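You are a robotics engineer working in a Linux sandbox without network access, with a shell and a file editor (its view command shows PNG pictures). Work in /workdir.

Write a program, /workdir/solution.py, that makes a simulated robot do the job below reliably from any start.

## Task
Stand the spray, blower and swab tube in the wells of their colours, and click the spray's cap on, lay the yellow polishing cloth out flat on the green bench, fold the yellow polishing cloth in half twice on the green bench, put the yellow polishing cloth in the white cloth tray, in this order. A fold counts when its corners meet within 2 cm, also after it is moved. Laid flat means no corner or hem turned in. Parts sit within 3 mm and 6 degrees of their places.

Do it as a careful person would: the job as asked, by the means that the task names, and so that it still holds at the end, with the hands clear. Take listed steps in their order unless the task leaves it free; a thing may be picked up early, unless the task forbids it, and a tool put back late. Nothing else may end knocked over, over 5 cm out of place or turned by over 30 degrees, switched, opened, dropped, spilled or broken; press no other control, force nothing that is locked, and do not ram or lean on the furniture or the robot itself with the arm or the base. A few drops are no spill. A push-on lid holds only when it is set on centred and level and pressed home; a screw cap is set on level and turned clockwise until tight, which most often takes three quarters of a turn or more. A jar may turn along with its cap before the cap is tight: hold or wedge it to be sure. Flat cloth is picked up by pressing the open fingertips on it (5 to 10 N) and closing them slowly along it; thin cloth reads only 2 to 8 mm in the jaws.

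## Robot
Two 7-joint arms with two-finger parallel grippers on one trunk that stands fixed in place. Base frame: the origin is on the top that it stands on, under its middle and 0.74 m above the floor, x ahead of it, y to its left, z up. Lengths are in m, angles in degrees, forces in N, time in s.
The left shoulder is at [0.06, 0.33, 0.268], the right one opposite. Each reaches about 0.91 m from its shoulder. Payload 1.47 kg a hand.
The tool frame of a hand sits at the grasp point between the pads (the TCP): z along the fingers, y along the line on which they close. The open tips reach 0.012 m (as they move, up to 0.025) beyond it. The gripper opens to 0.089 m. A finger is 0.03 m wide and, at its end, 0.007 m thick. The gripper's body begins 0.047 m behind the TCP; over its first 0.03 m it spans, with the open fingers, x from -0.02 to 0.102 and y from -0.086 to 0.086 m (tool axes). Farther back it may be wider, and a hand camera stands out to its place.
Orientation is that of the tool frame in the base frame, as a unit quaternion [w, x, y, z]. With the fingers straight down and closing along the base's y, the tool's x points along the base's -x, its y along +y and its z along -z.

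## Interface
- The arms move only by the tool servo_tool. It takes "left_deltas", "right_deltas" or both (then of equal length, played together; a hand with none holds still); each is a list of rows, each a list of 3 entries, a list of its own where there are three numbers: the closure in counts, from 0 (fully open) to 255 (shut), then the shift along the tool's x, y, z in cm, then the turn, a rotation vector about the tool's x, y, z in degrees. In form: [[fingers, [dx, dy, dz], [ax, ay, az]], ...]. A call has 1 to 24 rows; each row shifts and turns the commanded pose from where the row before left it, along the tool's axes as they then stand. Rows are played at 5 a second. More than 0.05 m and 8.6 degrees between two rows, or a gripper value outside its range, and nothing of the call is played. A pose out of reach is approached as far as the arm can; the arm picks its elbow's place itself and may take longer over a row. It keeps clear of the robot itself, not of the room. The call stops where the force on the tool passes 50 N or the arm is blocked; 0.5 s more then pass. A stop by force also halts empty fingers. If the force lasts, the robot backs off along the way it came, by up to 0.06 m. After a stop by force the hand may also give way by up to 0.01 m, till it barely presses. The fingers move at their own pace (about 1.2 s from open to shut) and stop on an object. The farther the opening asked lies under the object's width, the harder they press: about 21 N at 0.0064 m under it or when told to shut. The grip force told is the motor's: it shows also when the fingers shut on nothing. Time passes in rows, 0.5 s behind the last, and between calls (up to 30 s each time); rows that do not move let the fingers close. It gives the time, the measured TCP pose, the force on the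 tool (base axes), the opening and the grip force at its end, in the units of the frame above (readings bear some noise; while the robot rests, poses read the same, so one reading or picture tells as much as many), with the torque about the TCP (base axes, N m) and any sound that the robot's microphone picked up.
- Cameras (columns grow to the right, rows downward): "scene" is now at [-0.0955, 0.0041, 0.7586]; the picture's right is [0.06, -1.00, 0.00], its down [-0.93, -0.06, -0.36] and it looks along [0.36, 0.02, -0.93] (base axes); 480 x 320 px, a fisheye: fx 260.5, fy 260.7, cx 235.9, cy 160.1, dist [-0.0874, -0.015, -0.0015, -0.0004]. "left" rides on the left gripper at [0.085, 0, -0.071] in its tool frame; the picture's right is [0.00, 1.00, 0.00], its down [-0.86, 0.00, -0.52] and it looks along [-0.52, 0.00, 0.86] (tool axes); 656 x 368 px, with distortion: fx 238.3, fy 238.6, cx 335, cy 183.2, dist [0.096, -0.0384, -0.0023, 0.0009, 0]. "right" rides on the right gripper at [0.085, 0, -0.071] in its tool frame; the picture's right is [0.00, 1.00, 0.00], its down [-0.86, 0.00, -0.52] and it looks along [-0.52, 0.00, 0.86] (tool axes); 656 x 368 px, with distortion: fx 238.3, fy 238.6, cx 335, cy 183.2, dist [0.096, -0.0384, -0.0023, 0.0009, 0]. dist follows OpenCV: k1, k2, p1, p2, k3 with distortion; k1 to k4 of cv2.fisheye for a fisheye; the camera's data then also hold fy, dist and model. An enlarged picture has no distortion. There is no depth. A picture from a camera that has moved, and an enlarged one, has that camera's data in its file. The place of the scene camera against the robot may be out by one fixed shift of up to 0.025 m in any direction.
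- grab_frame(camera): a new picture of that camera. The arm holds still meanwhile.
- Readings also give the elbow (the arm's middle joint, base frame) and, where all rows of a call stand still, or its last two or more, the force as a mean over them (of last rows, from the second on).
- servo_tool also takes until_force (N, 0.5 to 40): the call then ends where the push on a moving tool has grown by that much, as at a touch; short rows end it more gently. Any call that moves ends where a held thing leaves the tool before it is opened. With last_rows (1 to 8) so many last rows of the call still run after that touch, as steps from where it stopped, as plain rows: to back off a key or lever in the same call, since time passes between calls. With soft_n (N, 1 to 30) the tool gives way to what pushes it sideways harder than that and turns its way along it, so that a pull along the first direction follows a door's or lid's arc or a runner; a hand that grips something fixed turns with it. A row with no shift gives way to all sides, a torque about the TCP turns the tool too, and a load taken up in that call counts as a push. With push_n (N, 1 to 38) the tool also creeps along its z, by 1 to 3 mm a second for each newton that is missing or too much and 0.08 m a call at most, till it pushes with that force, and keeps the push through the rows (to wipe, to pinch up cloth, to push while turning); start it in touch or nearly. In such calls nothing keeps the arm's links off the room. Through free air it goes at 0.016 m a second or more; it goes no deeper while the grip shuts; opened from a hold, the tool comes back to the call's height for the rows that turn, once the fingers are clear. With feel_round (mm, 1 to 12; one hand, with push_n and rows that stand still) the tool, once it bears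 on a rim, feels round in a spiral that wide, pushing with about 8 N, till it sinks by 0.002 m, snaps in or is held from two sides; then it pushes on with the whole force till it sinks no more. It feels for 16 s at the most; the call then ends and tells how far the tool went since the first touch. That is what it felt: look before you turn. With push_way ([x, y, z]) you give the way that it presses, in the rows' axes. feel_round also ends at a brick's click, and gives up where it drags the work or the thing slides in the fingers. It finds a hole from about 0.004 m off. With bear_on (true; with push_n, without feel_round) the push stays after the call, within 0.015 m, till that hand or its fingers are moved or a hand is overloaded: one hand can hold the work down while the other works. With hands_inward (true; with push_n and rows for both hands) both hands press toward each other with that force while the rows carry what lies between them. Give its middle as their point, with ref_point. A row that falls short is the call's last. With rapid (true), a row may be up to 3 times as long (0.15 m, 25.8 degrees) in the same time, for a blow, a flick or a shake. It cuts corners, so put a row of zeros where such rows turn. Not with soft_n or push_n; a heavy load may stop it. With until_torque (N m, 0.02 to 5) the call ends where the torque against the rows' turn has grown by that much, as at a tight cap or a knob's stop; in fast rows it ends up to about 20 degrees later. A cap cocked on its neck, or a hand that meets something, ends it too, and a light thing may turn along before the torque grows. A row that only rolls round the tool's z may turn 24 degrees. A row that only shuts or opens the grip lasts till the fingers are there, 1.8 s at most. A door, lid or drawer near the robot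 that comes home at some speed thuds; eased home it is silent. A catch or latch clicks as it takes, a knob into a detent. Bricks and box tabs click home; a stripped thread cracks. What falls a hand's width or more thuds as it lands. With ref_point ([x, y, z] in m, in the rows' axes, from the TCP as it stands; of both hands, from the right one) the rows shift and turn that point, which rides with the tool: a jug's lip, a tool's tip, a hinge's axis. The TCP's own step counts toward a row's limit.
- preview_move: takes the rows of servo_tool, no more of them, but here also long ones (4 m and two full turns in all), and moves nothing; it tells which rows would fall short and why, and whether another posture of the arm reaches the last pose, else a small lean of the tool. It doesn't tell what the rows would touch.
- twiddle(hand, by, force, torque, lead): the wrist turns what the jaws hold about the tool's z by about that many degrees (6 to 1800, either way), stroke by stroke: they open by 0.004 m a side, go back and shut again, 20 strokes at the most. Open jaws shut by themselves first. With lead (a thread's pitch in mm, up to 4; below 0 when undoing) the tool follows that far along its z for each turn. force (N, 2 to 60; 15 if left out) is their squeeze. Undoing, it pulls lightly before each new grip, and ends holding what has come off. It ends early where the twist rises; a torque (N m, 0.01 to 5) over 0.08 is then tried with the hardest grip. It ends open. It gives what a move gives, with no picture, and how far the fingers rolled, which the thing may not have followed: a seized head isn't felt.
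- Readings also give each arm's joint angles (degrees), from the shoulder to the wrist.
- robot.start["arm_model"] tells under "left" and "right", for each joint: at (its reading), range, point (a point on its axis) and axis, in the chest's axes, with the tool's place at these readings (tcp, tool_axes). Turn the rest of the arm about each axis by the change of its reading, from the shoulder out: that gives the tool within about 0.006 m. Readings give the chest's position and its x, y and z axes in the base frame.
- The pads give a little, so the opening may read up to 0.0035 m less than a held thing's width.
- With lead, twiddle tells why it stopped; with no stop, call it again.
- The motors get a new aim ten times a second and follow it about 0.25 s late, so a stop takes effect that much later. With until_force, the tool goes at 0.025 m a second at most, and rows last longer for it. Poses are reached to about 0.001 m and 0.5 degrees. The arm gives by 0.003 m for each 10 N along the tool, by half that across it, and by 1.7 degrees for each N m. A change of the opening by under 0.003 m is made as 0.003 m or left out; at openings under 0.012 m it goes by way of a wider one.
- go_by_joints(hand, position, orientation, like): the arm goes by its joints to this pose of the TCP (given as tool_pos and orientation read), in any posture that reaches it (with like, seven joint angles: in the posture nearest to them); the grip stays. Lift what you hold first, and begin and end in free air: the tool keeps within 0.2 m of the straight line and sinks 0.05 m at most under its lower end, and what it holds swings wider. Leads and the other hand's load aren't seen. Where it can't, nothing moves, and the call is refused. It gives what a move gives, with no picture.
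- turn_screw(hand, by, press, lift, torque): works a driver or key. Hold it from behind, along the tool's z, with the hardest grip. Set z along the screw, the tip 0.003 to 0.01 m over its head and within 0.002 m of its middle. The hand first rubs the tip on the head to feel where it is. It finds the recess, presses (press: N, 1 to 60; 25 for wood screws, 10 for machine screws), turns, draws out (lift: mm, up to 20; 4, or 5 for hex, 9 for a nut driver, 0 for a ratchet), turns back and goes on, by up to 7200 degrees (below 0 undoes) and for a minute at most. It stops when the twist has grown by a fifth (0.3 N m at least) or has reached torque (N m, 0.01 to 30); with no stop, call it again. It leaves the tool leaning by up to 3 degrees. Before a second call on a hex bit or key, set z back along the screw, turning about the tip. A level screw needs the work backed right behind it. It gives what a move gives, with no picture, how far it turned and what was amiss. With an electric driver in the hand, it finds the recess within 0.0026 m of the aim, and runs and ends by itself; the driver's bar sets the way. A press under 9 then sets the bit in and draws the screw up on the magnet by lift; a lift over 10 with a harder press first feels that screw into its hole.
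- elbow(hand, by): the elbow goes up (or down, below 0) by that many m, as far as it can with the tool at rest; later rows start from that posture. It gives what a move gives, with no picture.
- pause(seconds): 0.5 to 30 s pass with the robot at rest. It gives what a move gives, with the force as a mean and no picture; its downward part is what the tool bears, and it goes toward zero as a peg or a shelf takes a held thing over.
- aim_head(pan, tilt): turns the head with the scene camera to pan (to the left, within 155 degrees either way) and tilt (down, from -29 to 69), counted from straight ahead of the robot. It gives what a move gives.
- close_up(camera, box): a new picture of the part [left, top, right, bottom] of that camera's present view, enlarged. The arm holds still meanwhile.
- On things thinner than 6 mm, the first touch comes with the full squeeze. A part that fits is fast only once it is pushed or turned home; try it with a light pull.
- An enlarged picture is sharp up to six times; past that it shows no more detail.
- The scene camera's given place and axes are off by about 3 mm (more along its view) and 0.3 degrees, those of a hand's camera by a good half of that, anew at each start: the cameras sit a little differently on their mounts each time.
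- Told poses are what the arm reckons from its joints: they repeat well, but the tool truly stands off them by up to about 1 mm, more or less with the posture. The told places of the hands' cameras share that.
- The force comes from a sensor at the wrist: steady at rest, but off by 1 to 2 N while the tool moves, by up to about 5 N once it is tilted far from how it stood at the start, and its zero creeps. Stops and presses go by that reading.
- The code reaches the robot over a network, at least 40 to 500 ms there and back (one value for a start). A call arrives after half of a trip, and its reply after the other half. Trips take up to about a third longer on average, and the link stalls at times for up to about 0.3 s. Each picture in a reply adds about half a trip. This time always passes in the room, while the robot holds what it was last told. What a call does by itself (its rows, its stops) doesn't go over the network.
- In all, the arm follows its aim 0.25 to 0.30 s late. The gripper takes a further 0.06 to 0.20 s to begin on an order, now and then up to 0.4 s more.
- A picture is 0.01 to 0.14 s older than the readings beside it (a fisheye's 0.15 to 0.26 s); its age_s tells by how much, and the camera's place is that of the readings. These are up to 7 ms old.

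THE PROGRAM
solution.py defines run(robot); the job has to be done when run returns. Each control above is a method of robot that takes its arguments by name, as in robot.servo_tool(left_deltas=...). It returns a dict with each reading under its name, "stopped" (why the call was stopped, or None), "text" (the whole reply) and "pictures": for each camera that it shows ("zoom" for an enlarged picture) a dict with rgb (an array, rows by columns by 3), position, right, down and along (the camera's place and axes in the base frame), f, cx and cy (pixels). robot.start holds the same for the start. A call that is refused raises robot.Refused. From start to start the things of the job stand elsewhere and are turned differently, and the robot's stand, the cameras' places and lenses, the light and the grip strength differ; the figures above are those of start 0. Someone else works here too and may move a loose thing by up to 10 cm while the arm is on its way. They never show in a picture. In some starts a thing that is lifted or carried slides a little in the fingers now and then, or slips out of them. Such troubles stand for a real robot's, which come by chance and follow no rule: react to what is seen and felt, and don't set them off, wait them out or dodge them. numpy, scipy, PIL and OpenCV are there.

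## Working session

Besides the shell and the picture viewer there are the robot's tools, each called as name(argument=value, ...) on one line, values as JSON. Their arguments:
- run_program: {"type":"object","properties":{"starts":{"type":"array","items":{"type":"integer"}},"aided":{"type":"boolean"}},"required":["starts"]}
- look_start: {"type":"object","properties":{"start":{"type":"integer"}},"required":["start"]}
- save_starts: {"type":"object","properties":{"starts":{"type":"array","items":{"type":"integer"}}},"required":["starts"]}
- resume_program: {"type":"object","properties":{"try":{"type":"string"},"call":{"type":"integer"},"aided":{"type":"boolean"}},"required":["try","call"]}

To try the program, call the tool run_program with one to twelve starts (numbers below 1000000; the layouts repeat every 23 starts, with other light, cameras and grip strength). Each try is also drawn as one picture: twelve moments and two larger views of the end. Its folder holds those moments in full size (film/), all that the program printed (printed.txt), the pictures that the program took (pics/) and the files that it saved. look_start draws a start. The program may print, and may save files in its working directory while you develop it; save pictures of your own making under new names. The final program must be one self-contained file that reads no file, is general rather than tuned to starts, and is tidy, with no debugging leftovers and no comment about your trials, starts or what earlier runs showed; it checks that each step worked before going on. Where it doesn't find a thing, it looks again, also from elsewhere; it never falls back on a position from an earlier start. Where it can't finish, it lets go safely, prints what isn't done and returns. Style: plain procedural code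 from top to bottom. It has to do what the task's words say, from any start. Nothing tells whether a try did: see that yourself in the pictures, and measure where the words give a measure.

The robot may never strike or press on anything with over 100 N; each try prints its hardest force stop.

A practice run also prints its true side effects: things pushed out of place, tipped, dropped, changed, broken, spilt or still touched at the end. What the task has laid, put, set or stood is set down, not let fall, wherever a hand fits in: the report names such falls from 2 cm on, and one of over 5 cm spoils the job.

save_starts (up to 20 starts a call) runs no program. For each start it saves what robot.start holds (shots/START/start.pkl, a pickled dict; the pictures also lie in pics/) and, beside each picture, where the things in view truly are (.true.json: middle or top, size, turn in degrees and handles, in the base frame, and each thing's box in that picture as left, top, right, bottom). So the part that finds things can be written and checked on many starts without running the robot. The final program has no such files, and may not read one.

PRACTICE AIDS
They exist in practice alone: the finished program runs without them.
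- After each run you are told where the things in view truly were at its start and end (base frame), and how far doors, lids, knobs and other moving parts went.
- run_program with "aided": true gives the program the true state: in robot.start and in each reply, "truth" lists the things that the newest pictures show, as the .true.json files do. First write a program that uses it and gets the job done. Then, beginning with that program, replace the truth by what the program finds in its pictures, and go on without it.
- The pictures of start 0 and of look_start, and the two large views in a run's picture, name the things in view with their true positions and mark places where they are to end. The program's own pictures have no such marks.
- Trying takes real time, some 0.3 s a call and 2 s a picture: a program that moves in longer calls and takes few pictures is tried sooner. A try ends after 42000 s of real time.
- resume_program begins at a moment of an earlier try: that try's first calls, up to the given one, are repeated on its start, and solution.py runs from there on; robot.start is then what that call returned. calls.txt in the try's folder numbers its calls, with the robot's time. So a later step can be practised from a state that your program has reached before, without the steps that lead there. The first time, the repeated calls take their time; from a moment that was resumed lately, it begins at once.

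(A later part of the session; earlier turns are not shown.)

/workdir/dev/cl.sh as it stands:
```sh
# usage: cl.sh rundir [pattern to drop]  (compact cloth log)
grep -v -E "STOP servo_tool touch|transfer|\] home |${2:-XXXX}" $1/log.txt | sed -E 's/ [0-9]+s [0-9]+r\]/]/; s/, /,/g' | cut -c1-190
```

resume_program(try="028_start1", call=61, aided=true)

```text
start 1: the program ran to its end; ended at 733 s after 246 calls; force stops 0; side effects: none; picture: runs/068_start1/film.png
truly, at the start (base frame, m): cleaner spray middle [0.275, -0.362, 0.055], turned 29.0 degrees; dust blower middle [0.118, -0.224, 0.063], turned -90.0 degrees; swab tube middle [0.587, -0.326, 0.045], turned -157.0 degrees; spray cap middle [0.51, -0.358, 0.015], turned -42.0 degrees; yellow polishing cloth middle [0.262, 0.199, 0.02], its own corners [[0.325, 0.157, 0.001], [0.372, 0.218, 0.014], [0.195, 0.275, 0.001], [0.24, 0.071, 0.003]], 23% lying open; green bench top [0.21, 0.05, 0.0], turned 90.0 degrees; white cloth tray top [0.43, -0.17, 0.004], turned 90.0 degrees; white cloth tray middle [0.43, -0.17, 0.013], turned 90.0 degrees
truly, at the end (base frame, m): cleaner spray middle [0.275, -0.362, 0.055], turned 29.0 degrees; dust blower middle [0.118, -0.224, 0.063], turned -90.0 degrees; swab tube middle [0.587, -0.326, 0.045], turned -157.0 degrees; spray cap middle [0.51, -0.358, 0.015], turned -42.0 degrees; yellow polishing cloth middle [0.405, 0.21, 0.003], its own corners [[0.279, 0.031, 0.003], [0.531, 0.013, 0.001], [0.561, 0.387, 0.001], [0.284, 0.4, 0.006]], 89% lying open; green bench top [0.21, 0.05, 0.0], turned 90.0 degrees; white cloth tray top [0.43, -0.17, 0.004], turned 90.0 degrees; white cloth tray middle [0.43, -0.17, 0.013], turned 90.0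 degrees
```

```bash
cd /workdir; d=$(ls -d runs/* | tail -1); sh dev/cl.sh $d 'pinch|STOP' | cut -c1-110; cp $d/views.png /tmp/m.png
```

```text
[0] VARIANT [(.0015,P0)]*3+[(.0015,P1)]*3+[(.005,P1)]*3
[3] shape [280,371,285,367] 7 open 0.96 [[307,6],[587,-6],[591,366],[306,374]]
[3] next 0.0015 False
[17] taut 307 [-0.2,-0.2,-0.2] [0.4,1.0,0.2]
[19] F [-0.2,-0.1,0.1] [0.5,1.0,0.3]
[30] shape [373,292,374,293] 5 open 1.0 [[271,395],[291,22],[583,34],[564,407]]
[30] next 0.0015 False
[44] taut 312 [-0.1,-0.3,-0.2] [0.1,1.3,-0.6]
[46] F [0.0,-0.4,0.5] [0.5,1.3,0.0]
[57] shape [287,373,287,375] 13 open 1.0 [[292,29],[579,26],[579,399],[292,404]]
[57] next 0.0015 False
[71] taut 307 [-0.2,-0.7,-0.2] [0.6,1.7,-0.1]
[73] F [-0.2,-0.1,0.1] [0.3,0.6,-0.3]
[84] shape [372,293,376,292] 5 open 0.99 [[279,395],[290,24],[583,27],[571,402]]
[84] next 0.0015 True
[98] taut 306 [-0.1,0.0,0.0] [0.6,0.6,-0.3]
[100] F [-0.2,-0.3,0.6] [1.2,0.8,0.1]
[111] shape [252,375,249,376] 12 open 0.87 [[331,30],[583,25],[584,400],[335,406]]
[111] next 0.0015 True
[125] taut 306 [0.0,-0.4,0.2] [0.4,0.9,-0.6]
[127] F [0.0,-0.2,0.3] [0.5,0.9,-0.3]
[138] shape [265,376,289,375] 5 open 0.95 [[283,32],[548,15],[572,390],[284,407]]
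[138] next 0.0015 True
[152] taut 303 [0.1,-0.4,0.3] [0.6,0.8,0.0]
[154] F [-0.2,-0.6,1.1] [0.2,0.6,0.5]
[165] shape [376,247,376,240] 10 open 0.84 [[340,400],[339,24],[586,22],[580,397]]
[165] next 0.005 True
[179] taut 306 [0.0,-1.8,0.3] [0.2,2.4,-0.4]
[181] F [0.4,-0.7,0.8] [0.6,1.2,0.9]
[192] shape [247,377,273,370] 13 open 0.91 [[291,34],[538,18],[565,395],[292,405]]
[192] next 0.005 True
[206] taut 303 [-0.1,-0.8,0.1] [0.1,1.6,-0.1]
[208] F [-0.2,-0.1,1.0] [0.1,1.3,0.1]
[219] shape [376,234,370,232] 6 open 0.8 [[340,394],[346,18],[580,30],[572,399]]
[219] next 0.005 True
[233] taut 313 [0.2,-1.6,0.3] [0.3,2.8,0.0]
[235] F [0.3,-0.5,0.9] [1.4,1.2,1.0]
[246] shape [237,383,274,364] 14 open 0.89 [[297,38],[533,9],[563,390],[289,403]]
```

View /tmp/m.png

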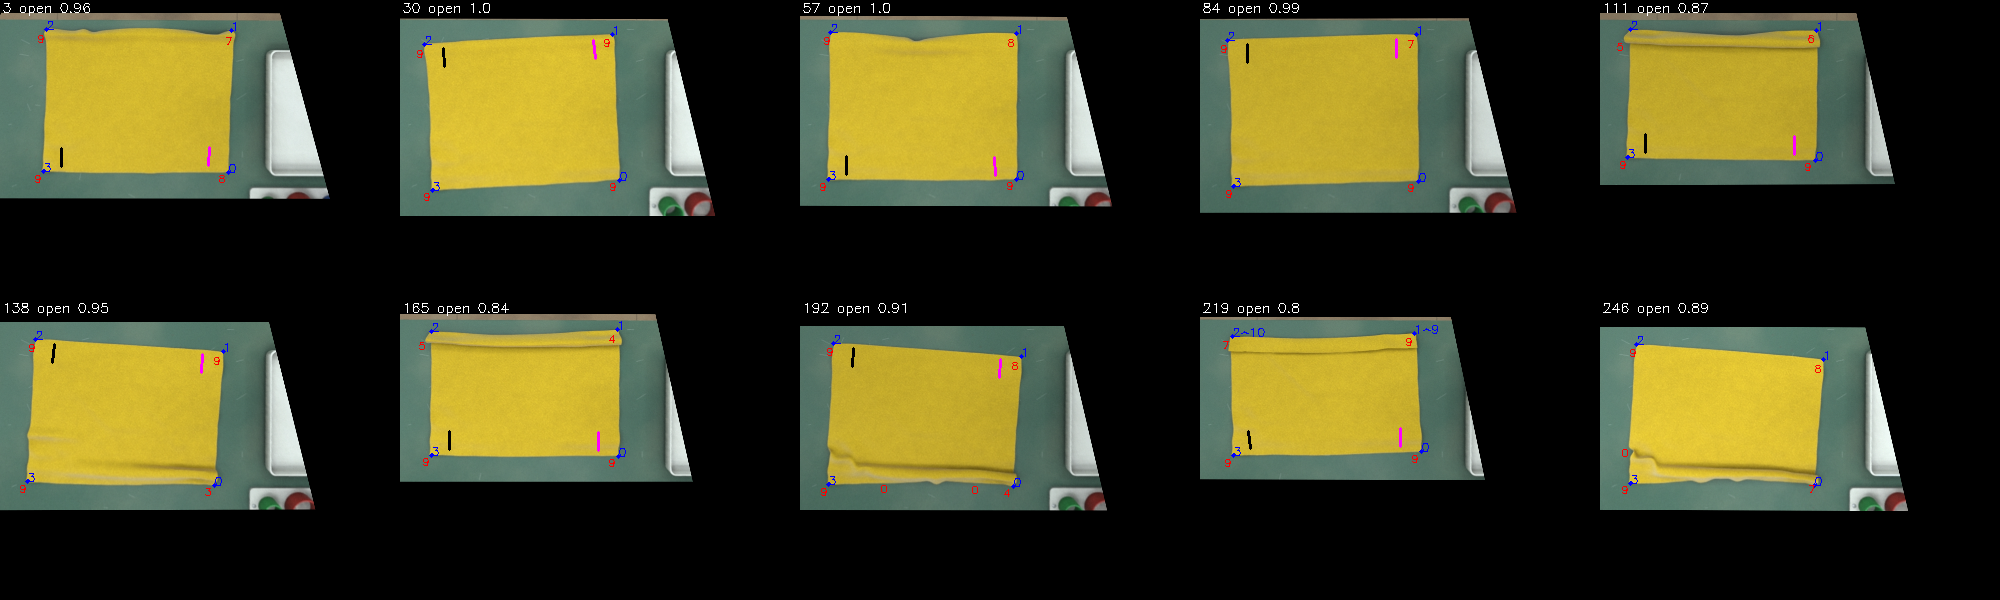

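```bash
cd /workdir; python3 -c "
import cv2
a=cv2.imread('runs/067_start9/views.png'); cv2.imwrite('/tmp/m.png',a[:900])"; sed -n '/== spread/,/== fold1/p' runs/067_start9/log.txt | grep -E 'pinch|set_down|stretch' | sed -E 's/ [0-9]+s [0-9]+r\]/]/' | tr '\n' ' ' | cut -c1-2500
```

```text
[94] pinch left 0.0022 [113] pinch left 0.0089 [118] pinch right 0.0063 [120] stretch 0.398 [140] pinch right 0.0037 [145] pinch left 0.003 [147] stretch 0.384 [167] pinch left 0.003 [172] pinch right 0.003 [175] stretch 0.298 [195] pinch left 0.003 [200] pinch right 0.003 [203] stretch 0.387 [222] pinch left 0.003 [240] pinch right 0.0037 [245] pinch left 0.0019 [248] stretch 0.405 [268] pinch right 0.01 [273] pinch left 0.0022 [275] stretch 0.4 [295] pinch left 0.003 [300] pinch right 0.003 [302] stretch 0.326 [322] pinch right 0.003 [327] pinch left 0.0033 [329] stretch 0.361 [348] pinch left 0.003 [367] pinch right 0.003 [372] pinch left 0.003 [374] stretch 0.478 [394] pinch left 0.0022 [399] pinch right 0.0033 [401] stretch 0.362 
```

View /tmp/m.png

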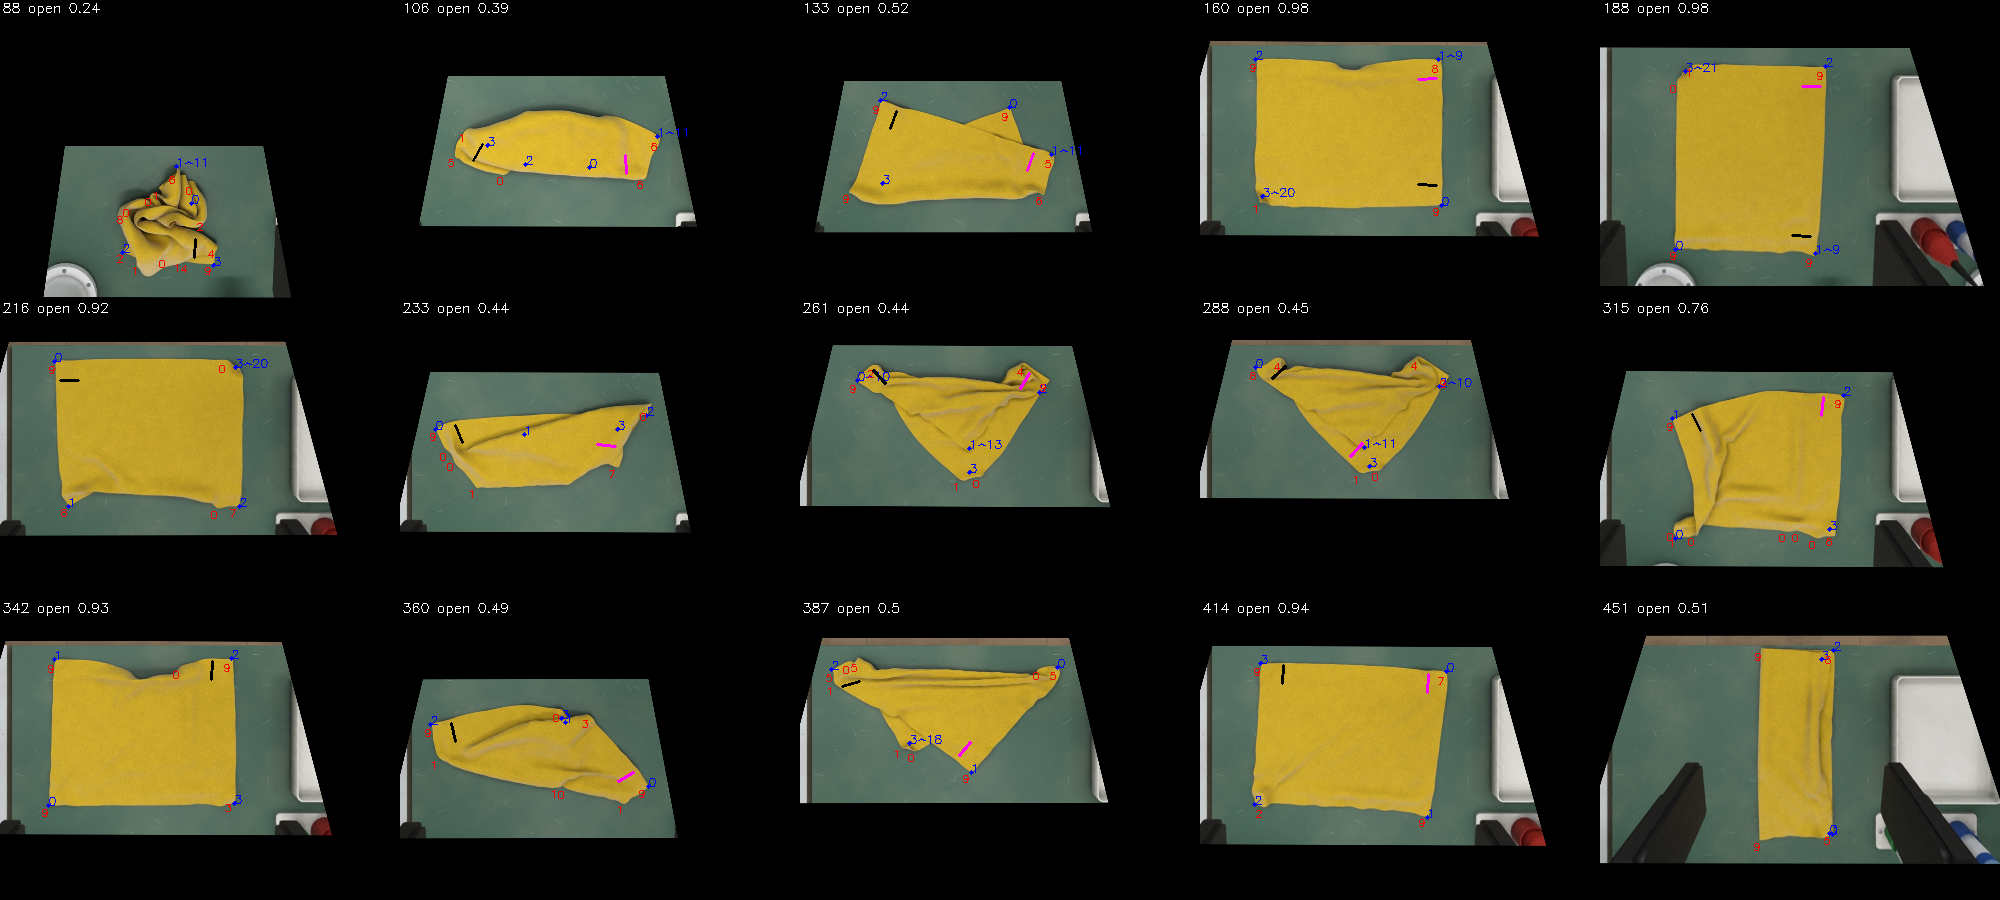

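```bash
cd /workdir && wc -l src/*.py
```

```text
  250 src/a_core.py
  171 src/b_vision.py
  229 src/c_bench.py
  315 src/d_items.py
  399 src/e_cloth.py
  224 src/f_fold.py
   62 src/z_main.py
 1650 total
```

```bash
cd /workdir && cat src/a_core.py
```

```text
"""Racks a spray, a blower and a swab tube, caps the spray, then spreads, folds and stows a cloth.

Lengths are in m and angles in degrees. A pose is a pair (position, rotation matrix) in the base frame.
"""
import itertools

import cv2
import numpy as np
from scipy import ndimage, optimize
from scipy.spatial.transform import Rotation

HANDS = ("left", "right")
SIDE = {"left": 1, "right": -1}
UP = np.array([0.0, 0.0, 1.0])
OPEN = 0.0888
FINGER_REACH = 0.0245  # from the TCP to the tips of nearly shut fingers
WALL_X = -0.19
TRAVEL_Z = 0.23        # at this height a hand passes over everything on the bench

state = {}             # the robot, its last readings and what is known of the bench


class Trouble(Exception):
    """A step did not work."""


# ---------------------------------------------------------------- geometry

def vec(*values):
    return np.array(values, float)


def norm(v):
    return np.sqrt(np.square(v).sum(-1))


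def unit(v):
    return v / max((v @ v) ** 0.5, 1e-9)


def cross(a, b):
    return vec(a[1] * b[2] - a[2] * b[1], a[2] * b[0] - a[0] * b[2], a[0] * b[1] - a[1] * b[0])


def at_height(point, z):
    return vec(point[0], point[1], z)


def heading(yaw):
    return vec(np.cos(np.radians(yaw)), np.sin(np.radians(yaw)), 0)


def yaw_of(v):
    return np.degrees(np.arctan2(v[1], v[0]))


def wrap(angle):
    return (angle + 180) % 360 - 180


def turn(axis, angle):
    return cv2.Rodrigues(np.radians(angle) * np.asarray(axis, float))[0]


def angle_about(axis, a, b):
    return np.degrees(np.arctan2(cross(a, b) @ axis, a @ b))


def downward(yaw, tilt=0):
    """Fingers down, the camera on the side of yaw; tilt leans the fingers toward that side."""
    return turn(UP, yaw) @ np.diag([1.0, -1.0, -1.0]) @ turn([0, 1, 0], tilt)


def shifted(pose, shift):
    return pose[0] + shift, pose[1]


def between(a, b, share):
    spin = Rotation.from_matrix(a[1].T @ b[1]).as_rotvec()
    return a[0] + (b[0] - a[0]) * share, a[1] @ cv2.Rodrigues(spin * share)[0]


def turn_between(a, b):
    return np.degrees(np.arccos(np.clip((np.trace(a[1].T @ b[1]) - 1) / 2, -1, 1)))


# ---------------------------------------------------------------- reach and clearance

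def shoulder(hand):
    return vec(0.06, 0.33 * SIDE[hand], 0.268)


def posture(hand, pose):
    """Joint angles, elbow and wrist of an easy elbow-up posture for a pose, or None if there is none."""
    upper, fore = 0.2977, 0.3512
    along = pose[1][:, 2]
    knuckle = pose[0] - 0.247 * along - shoulder(hand)
    offset = unit(cross(along, cross(UP, knuckle)))
    for _ in range(12):
        wrist = knuckle - 0.076 * offset
        out, span = unit(at_height(wrist, 0)), min(max(norm(wrist), 0.1), 0.645)
        lean = np.arctan2(wrist @ out, wrist[2]) - np.arccos((upper**2 + span**2 - fore**2) / (2 * upper * span))
        elbow = upper * (out * np.sin(lean) + UP * np.cos(lean))
        slope = np.arctan2((wrist - elbow) @ out, (wrist - elbow)[2]) + np.radians(12.75)
        forearm = out * np.sin(slope) + UP * np.cos(slope)
        wanted = unit(forearm - (forearm @ along) * along)
        wanted *= np.sign(wanted @ cross(along, cross(UP, out)))
        miss, offset = norm(wanted - offset), unit(offset + 1.5 * wanted)
        if miss < 0.01:
            break
    hinge, mirror, j2 = cross(offset, along), -SIDE[hand], np.degrees(lean) - 10.16
    joints = vec(mirror * yaw_of(out), j2, 0, (np.degrees(slope) - j2) % 360,
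                 mirror * angle_about(forearm, cross(UP, out), hinge), angle_about(hinge, forearm, along),
                 mirror * angle_about(along, offset, pose[1][:, 0]))
    easy = (miss < 0.05 and span < 0.635 and abs(joints[0]) < 125 and joints[3] < 177 and abs(joints[4]) < 75
            and -85 < joints[5] < 165 and abs(joints[6]) < 166 and shoulder(hand)[0] + elbow[0] > WALL_X + 0.135)
    return (joints, shoulder(hand) + elbow, shoulder(hand) + wrist) if easy else None


def finger_reach(width):
    """From the TCP to the fingertips, which move in arcs."""
    return np.interp(width, (0, 0.022, 0.044, 0.067, OPEN), (FINGER_REACH, 0.0253, 0.0238, 0.0196, 0.0123))


def hand_spheres(pose, width):
    """Spheres (x, y, z, radius) that cover a hand with this opening."""
    tip = min(finger_reach(width), FINGER_REACH)
    spheres = [(0.091, 0, -0.083, 0.023), (0.055, 0, -0.11, 0.012), (-0.045, 0, -0.1, 0.025),
               (0, 0, -0.072, 0.026), (0, 0, -0.17, 0.042), (0, 0, -0.225, 0.048)]
    for s in (-1, 1):
        spheres += [(0, s * 0.027, -0.072, 0.026), (0, s * 0.017, -0.115, 0.037),
                    (0, s * (0.042 + 0.34 * width), -0.056, 0.016), (0, s * (width / 2 + 0.008), -0.025, 0.015)]
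        spheres += [(x, s * (width / 2 + 0.005), z, 0.007) for x in (-0.009, 0.009) for z in (tip - 0.006, 0)]
    spheres = np.array(spheres)
    return np.c_[pose[0] + spheres[:, :3] @ pose[1].T, spheres[:, 3]]


def gap_to_posts(spheres, posts):
    """The least gap between spheres and upright cylinders (x, y, radius, top)."""
    posts = np.array(posts, float).reshape(-1, 4)
    aside = norm(spheres[:, None, :2] - posts[:, :2]) - posts[:, 2]
    above = spheres[:, None, 2] - posts[:, 3]
    gaps = np.hypot(np.maximum(aside, 0), np.maximum(above, 0)) - spheres[:, None, 3]
    return gaps.min(initial=1.0)


def robot_posts():
    return [(0, 0, 0.05, 1.0)] + [(*shoulder(hand)[:2], 0.065, 0.36) for hand in HANDS]


def backed_off(pose, distance):
    return shifted(pose, -distance * pose[1][:, 2])


def raised(pose, z):
    return at_height(pose[0], max(z, pose[0][2])), pose[1]


def unfolded(hand, pose, radius=0.3):
    """A pose shifted outward till the wrist is this far from the shoulder, lest the elbow swing back to the wall."""
    wrist = at_height(backed_off(pose, 0.247)[0] - shoulder(hand), 0)
    return shifted(pose, max(radius - norm(wrist), 0) * unit(wrist))


def approach(hand, pose):
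    """The poses from travel height down to a pose."""
    return [unfolded(hand, raised(backed_off(pose, 0.1), TRAVEL_Z)), shifted(backed_off(pose, 0.045), 0.03 * UP),
            backed_off(pose, 0.025), pose]


# ---------------------------------------------------------------- moving

def command(name, **arguments):
    robot = state["robot"]
    try:
        reply = getattr(robot, name)(**arguments)
    except robot.Refused as refusal:
        raise Trouble(f"{name} was refused: {refusal}")
    if "left_tool_pos" in reply:
        take_readings(reply)
    state["heard"] += str(reply.get("heard") or "")
    return reply


def take_readings(reply):
    state["readings"] = reply
    for hand in HANDS:
        w, x, y, z = reading(hand, "orientation")
        state["pose"][hand] = vec(*reading(hand, "tool_pos")), Rotation.from_quat([x, y, z, w]).as_matrix()


def reading(hand, name):
    return state["readings"][f"{hand}_{name}"]


def pose_of(hand):
    return state["pose"][hand]


def play(paths, openings=None, **options):
    """Sends the hands through lists of poses and of openings, one row each. Returns why they stopped early, or None."""
    rows = {}
    for hand, path in paths.items():
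        widths = [state["opening"][hand]] * len(path) if openings is None else openings
        state["opening"][hand] = widths[-1]
        rows[hand] = [[int(round(255 * (1 - width / OPEN))), (100 * a[1].T @ (b[0] - a[0])).tolist(),
                       Rotation.from_matrix(a[1].T @ b[1]).as_rotvec(degrees=True).round(6).tolist()]
                      for width, a, b in zip(widths, [pose_of(hand)] + path, path)]
    for first in range(0, len(path), 24):
        part = {f"{hand}_deltas": rows[hand][first:first + 24] for hand in rows}
        stopped = command("servo_tool", **part, **options)["stopped"]
        if stopped:
            return stopped
    return None


def glide(*waypoints, step=0.04, **options):
    """Moves straight through waypoints ({hand: pose}). Returns why it stopped early, or None."""
    last = {hand: pose_of(hand) for hand in waypoints[0]}
    paths = {hand: [] for hand in last}
    for goal in waypoints:
        count = 1 + int(max(max(norm(goal[hand][0] - last[hand][0]) / step,
                                turn_between(last[hand], goal[hand]) / 8) for hand in goal))
        for hand in goal:
            paths[hand] += [between(last[hand], goal[hand], (k + 1) / count) for k in range(count)]
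        last = goal
    return play(paths, **options)


def move(*waypoints, step=0.04):
    """Moves straight through waypoints and makes sure that the hands arrived."""
    stopped = glide(*waypoints, step=step)
    if stopped or any(norm(pose_of(hand)[0] - pose[0]) > 0.012 for hand, pose in waypoints[-1].items()):
        raise Trouble(f"a move fell short ({stopped or 'out of reach'})")


def set_opening(hands, width):
    play({hand: [pose_of(hand)] for hand in hands}, [width])


def swing(hand, pose):
    """Takes an empty hand by its joints through free air, into an easy posture."""
    x, y, z, w = Rotation.from_matrix(pose[1]).as_quat().tolist()
    easy = posture(hand, pose)
    if easy is None:
        raise Trouble("a pose is out of easy reach")
    stopped = command("go_by_joints", hand=hand, position=pose[0].tolist(), orientation=[w, x, y, z],
                      like=easy[0].tolist())["stopped"]
    if stopped:
        raise Trouble(f"a move fell short ({stopped})")
```

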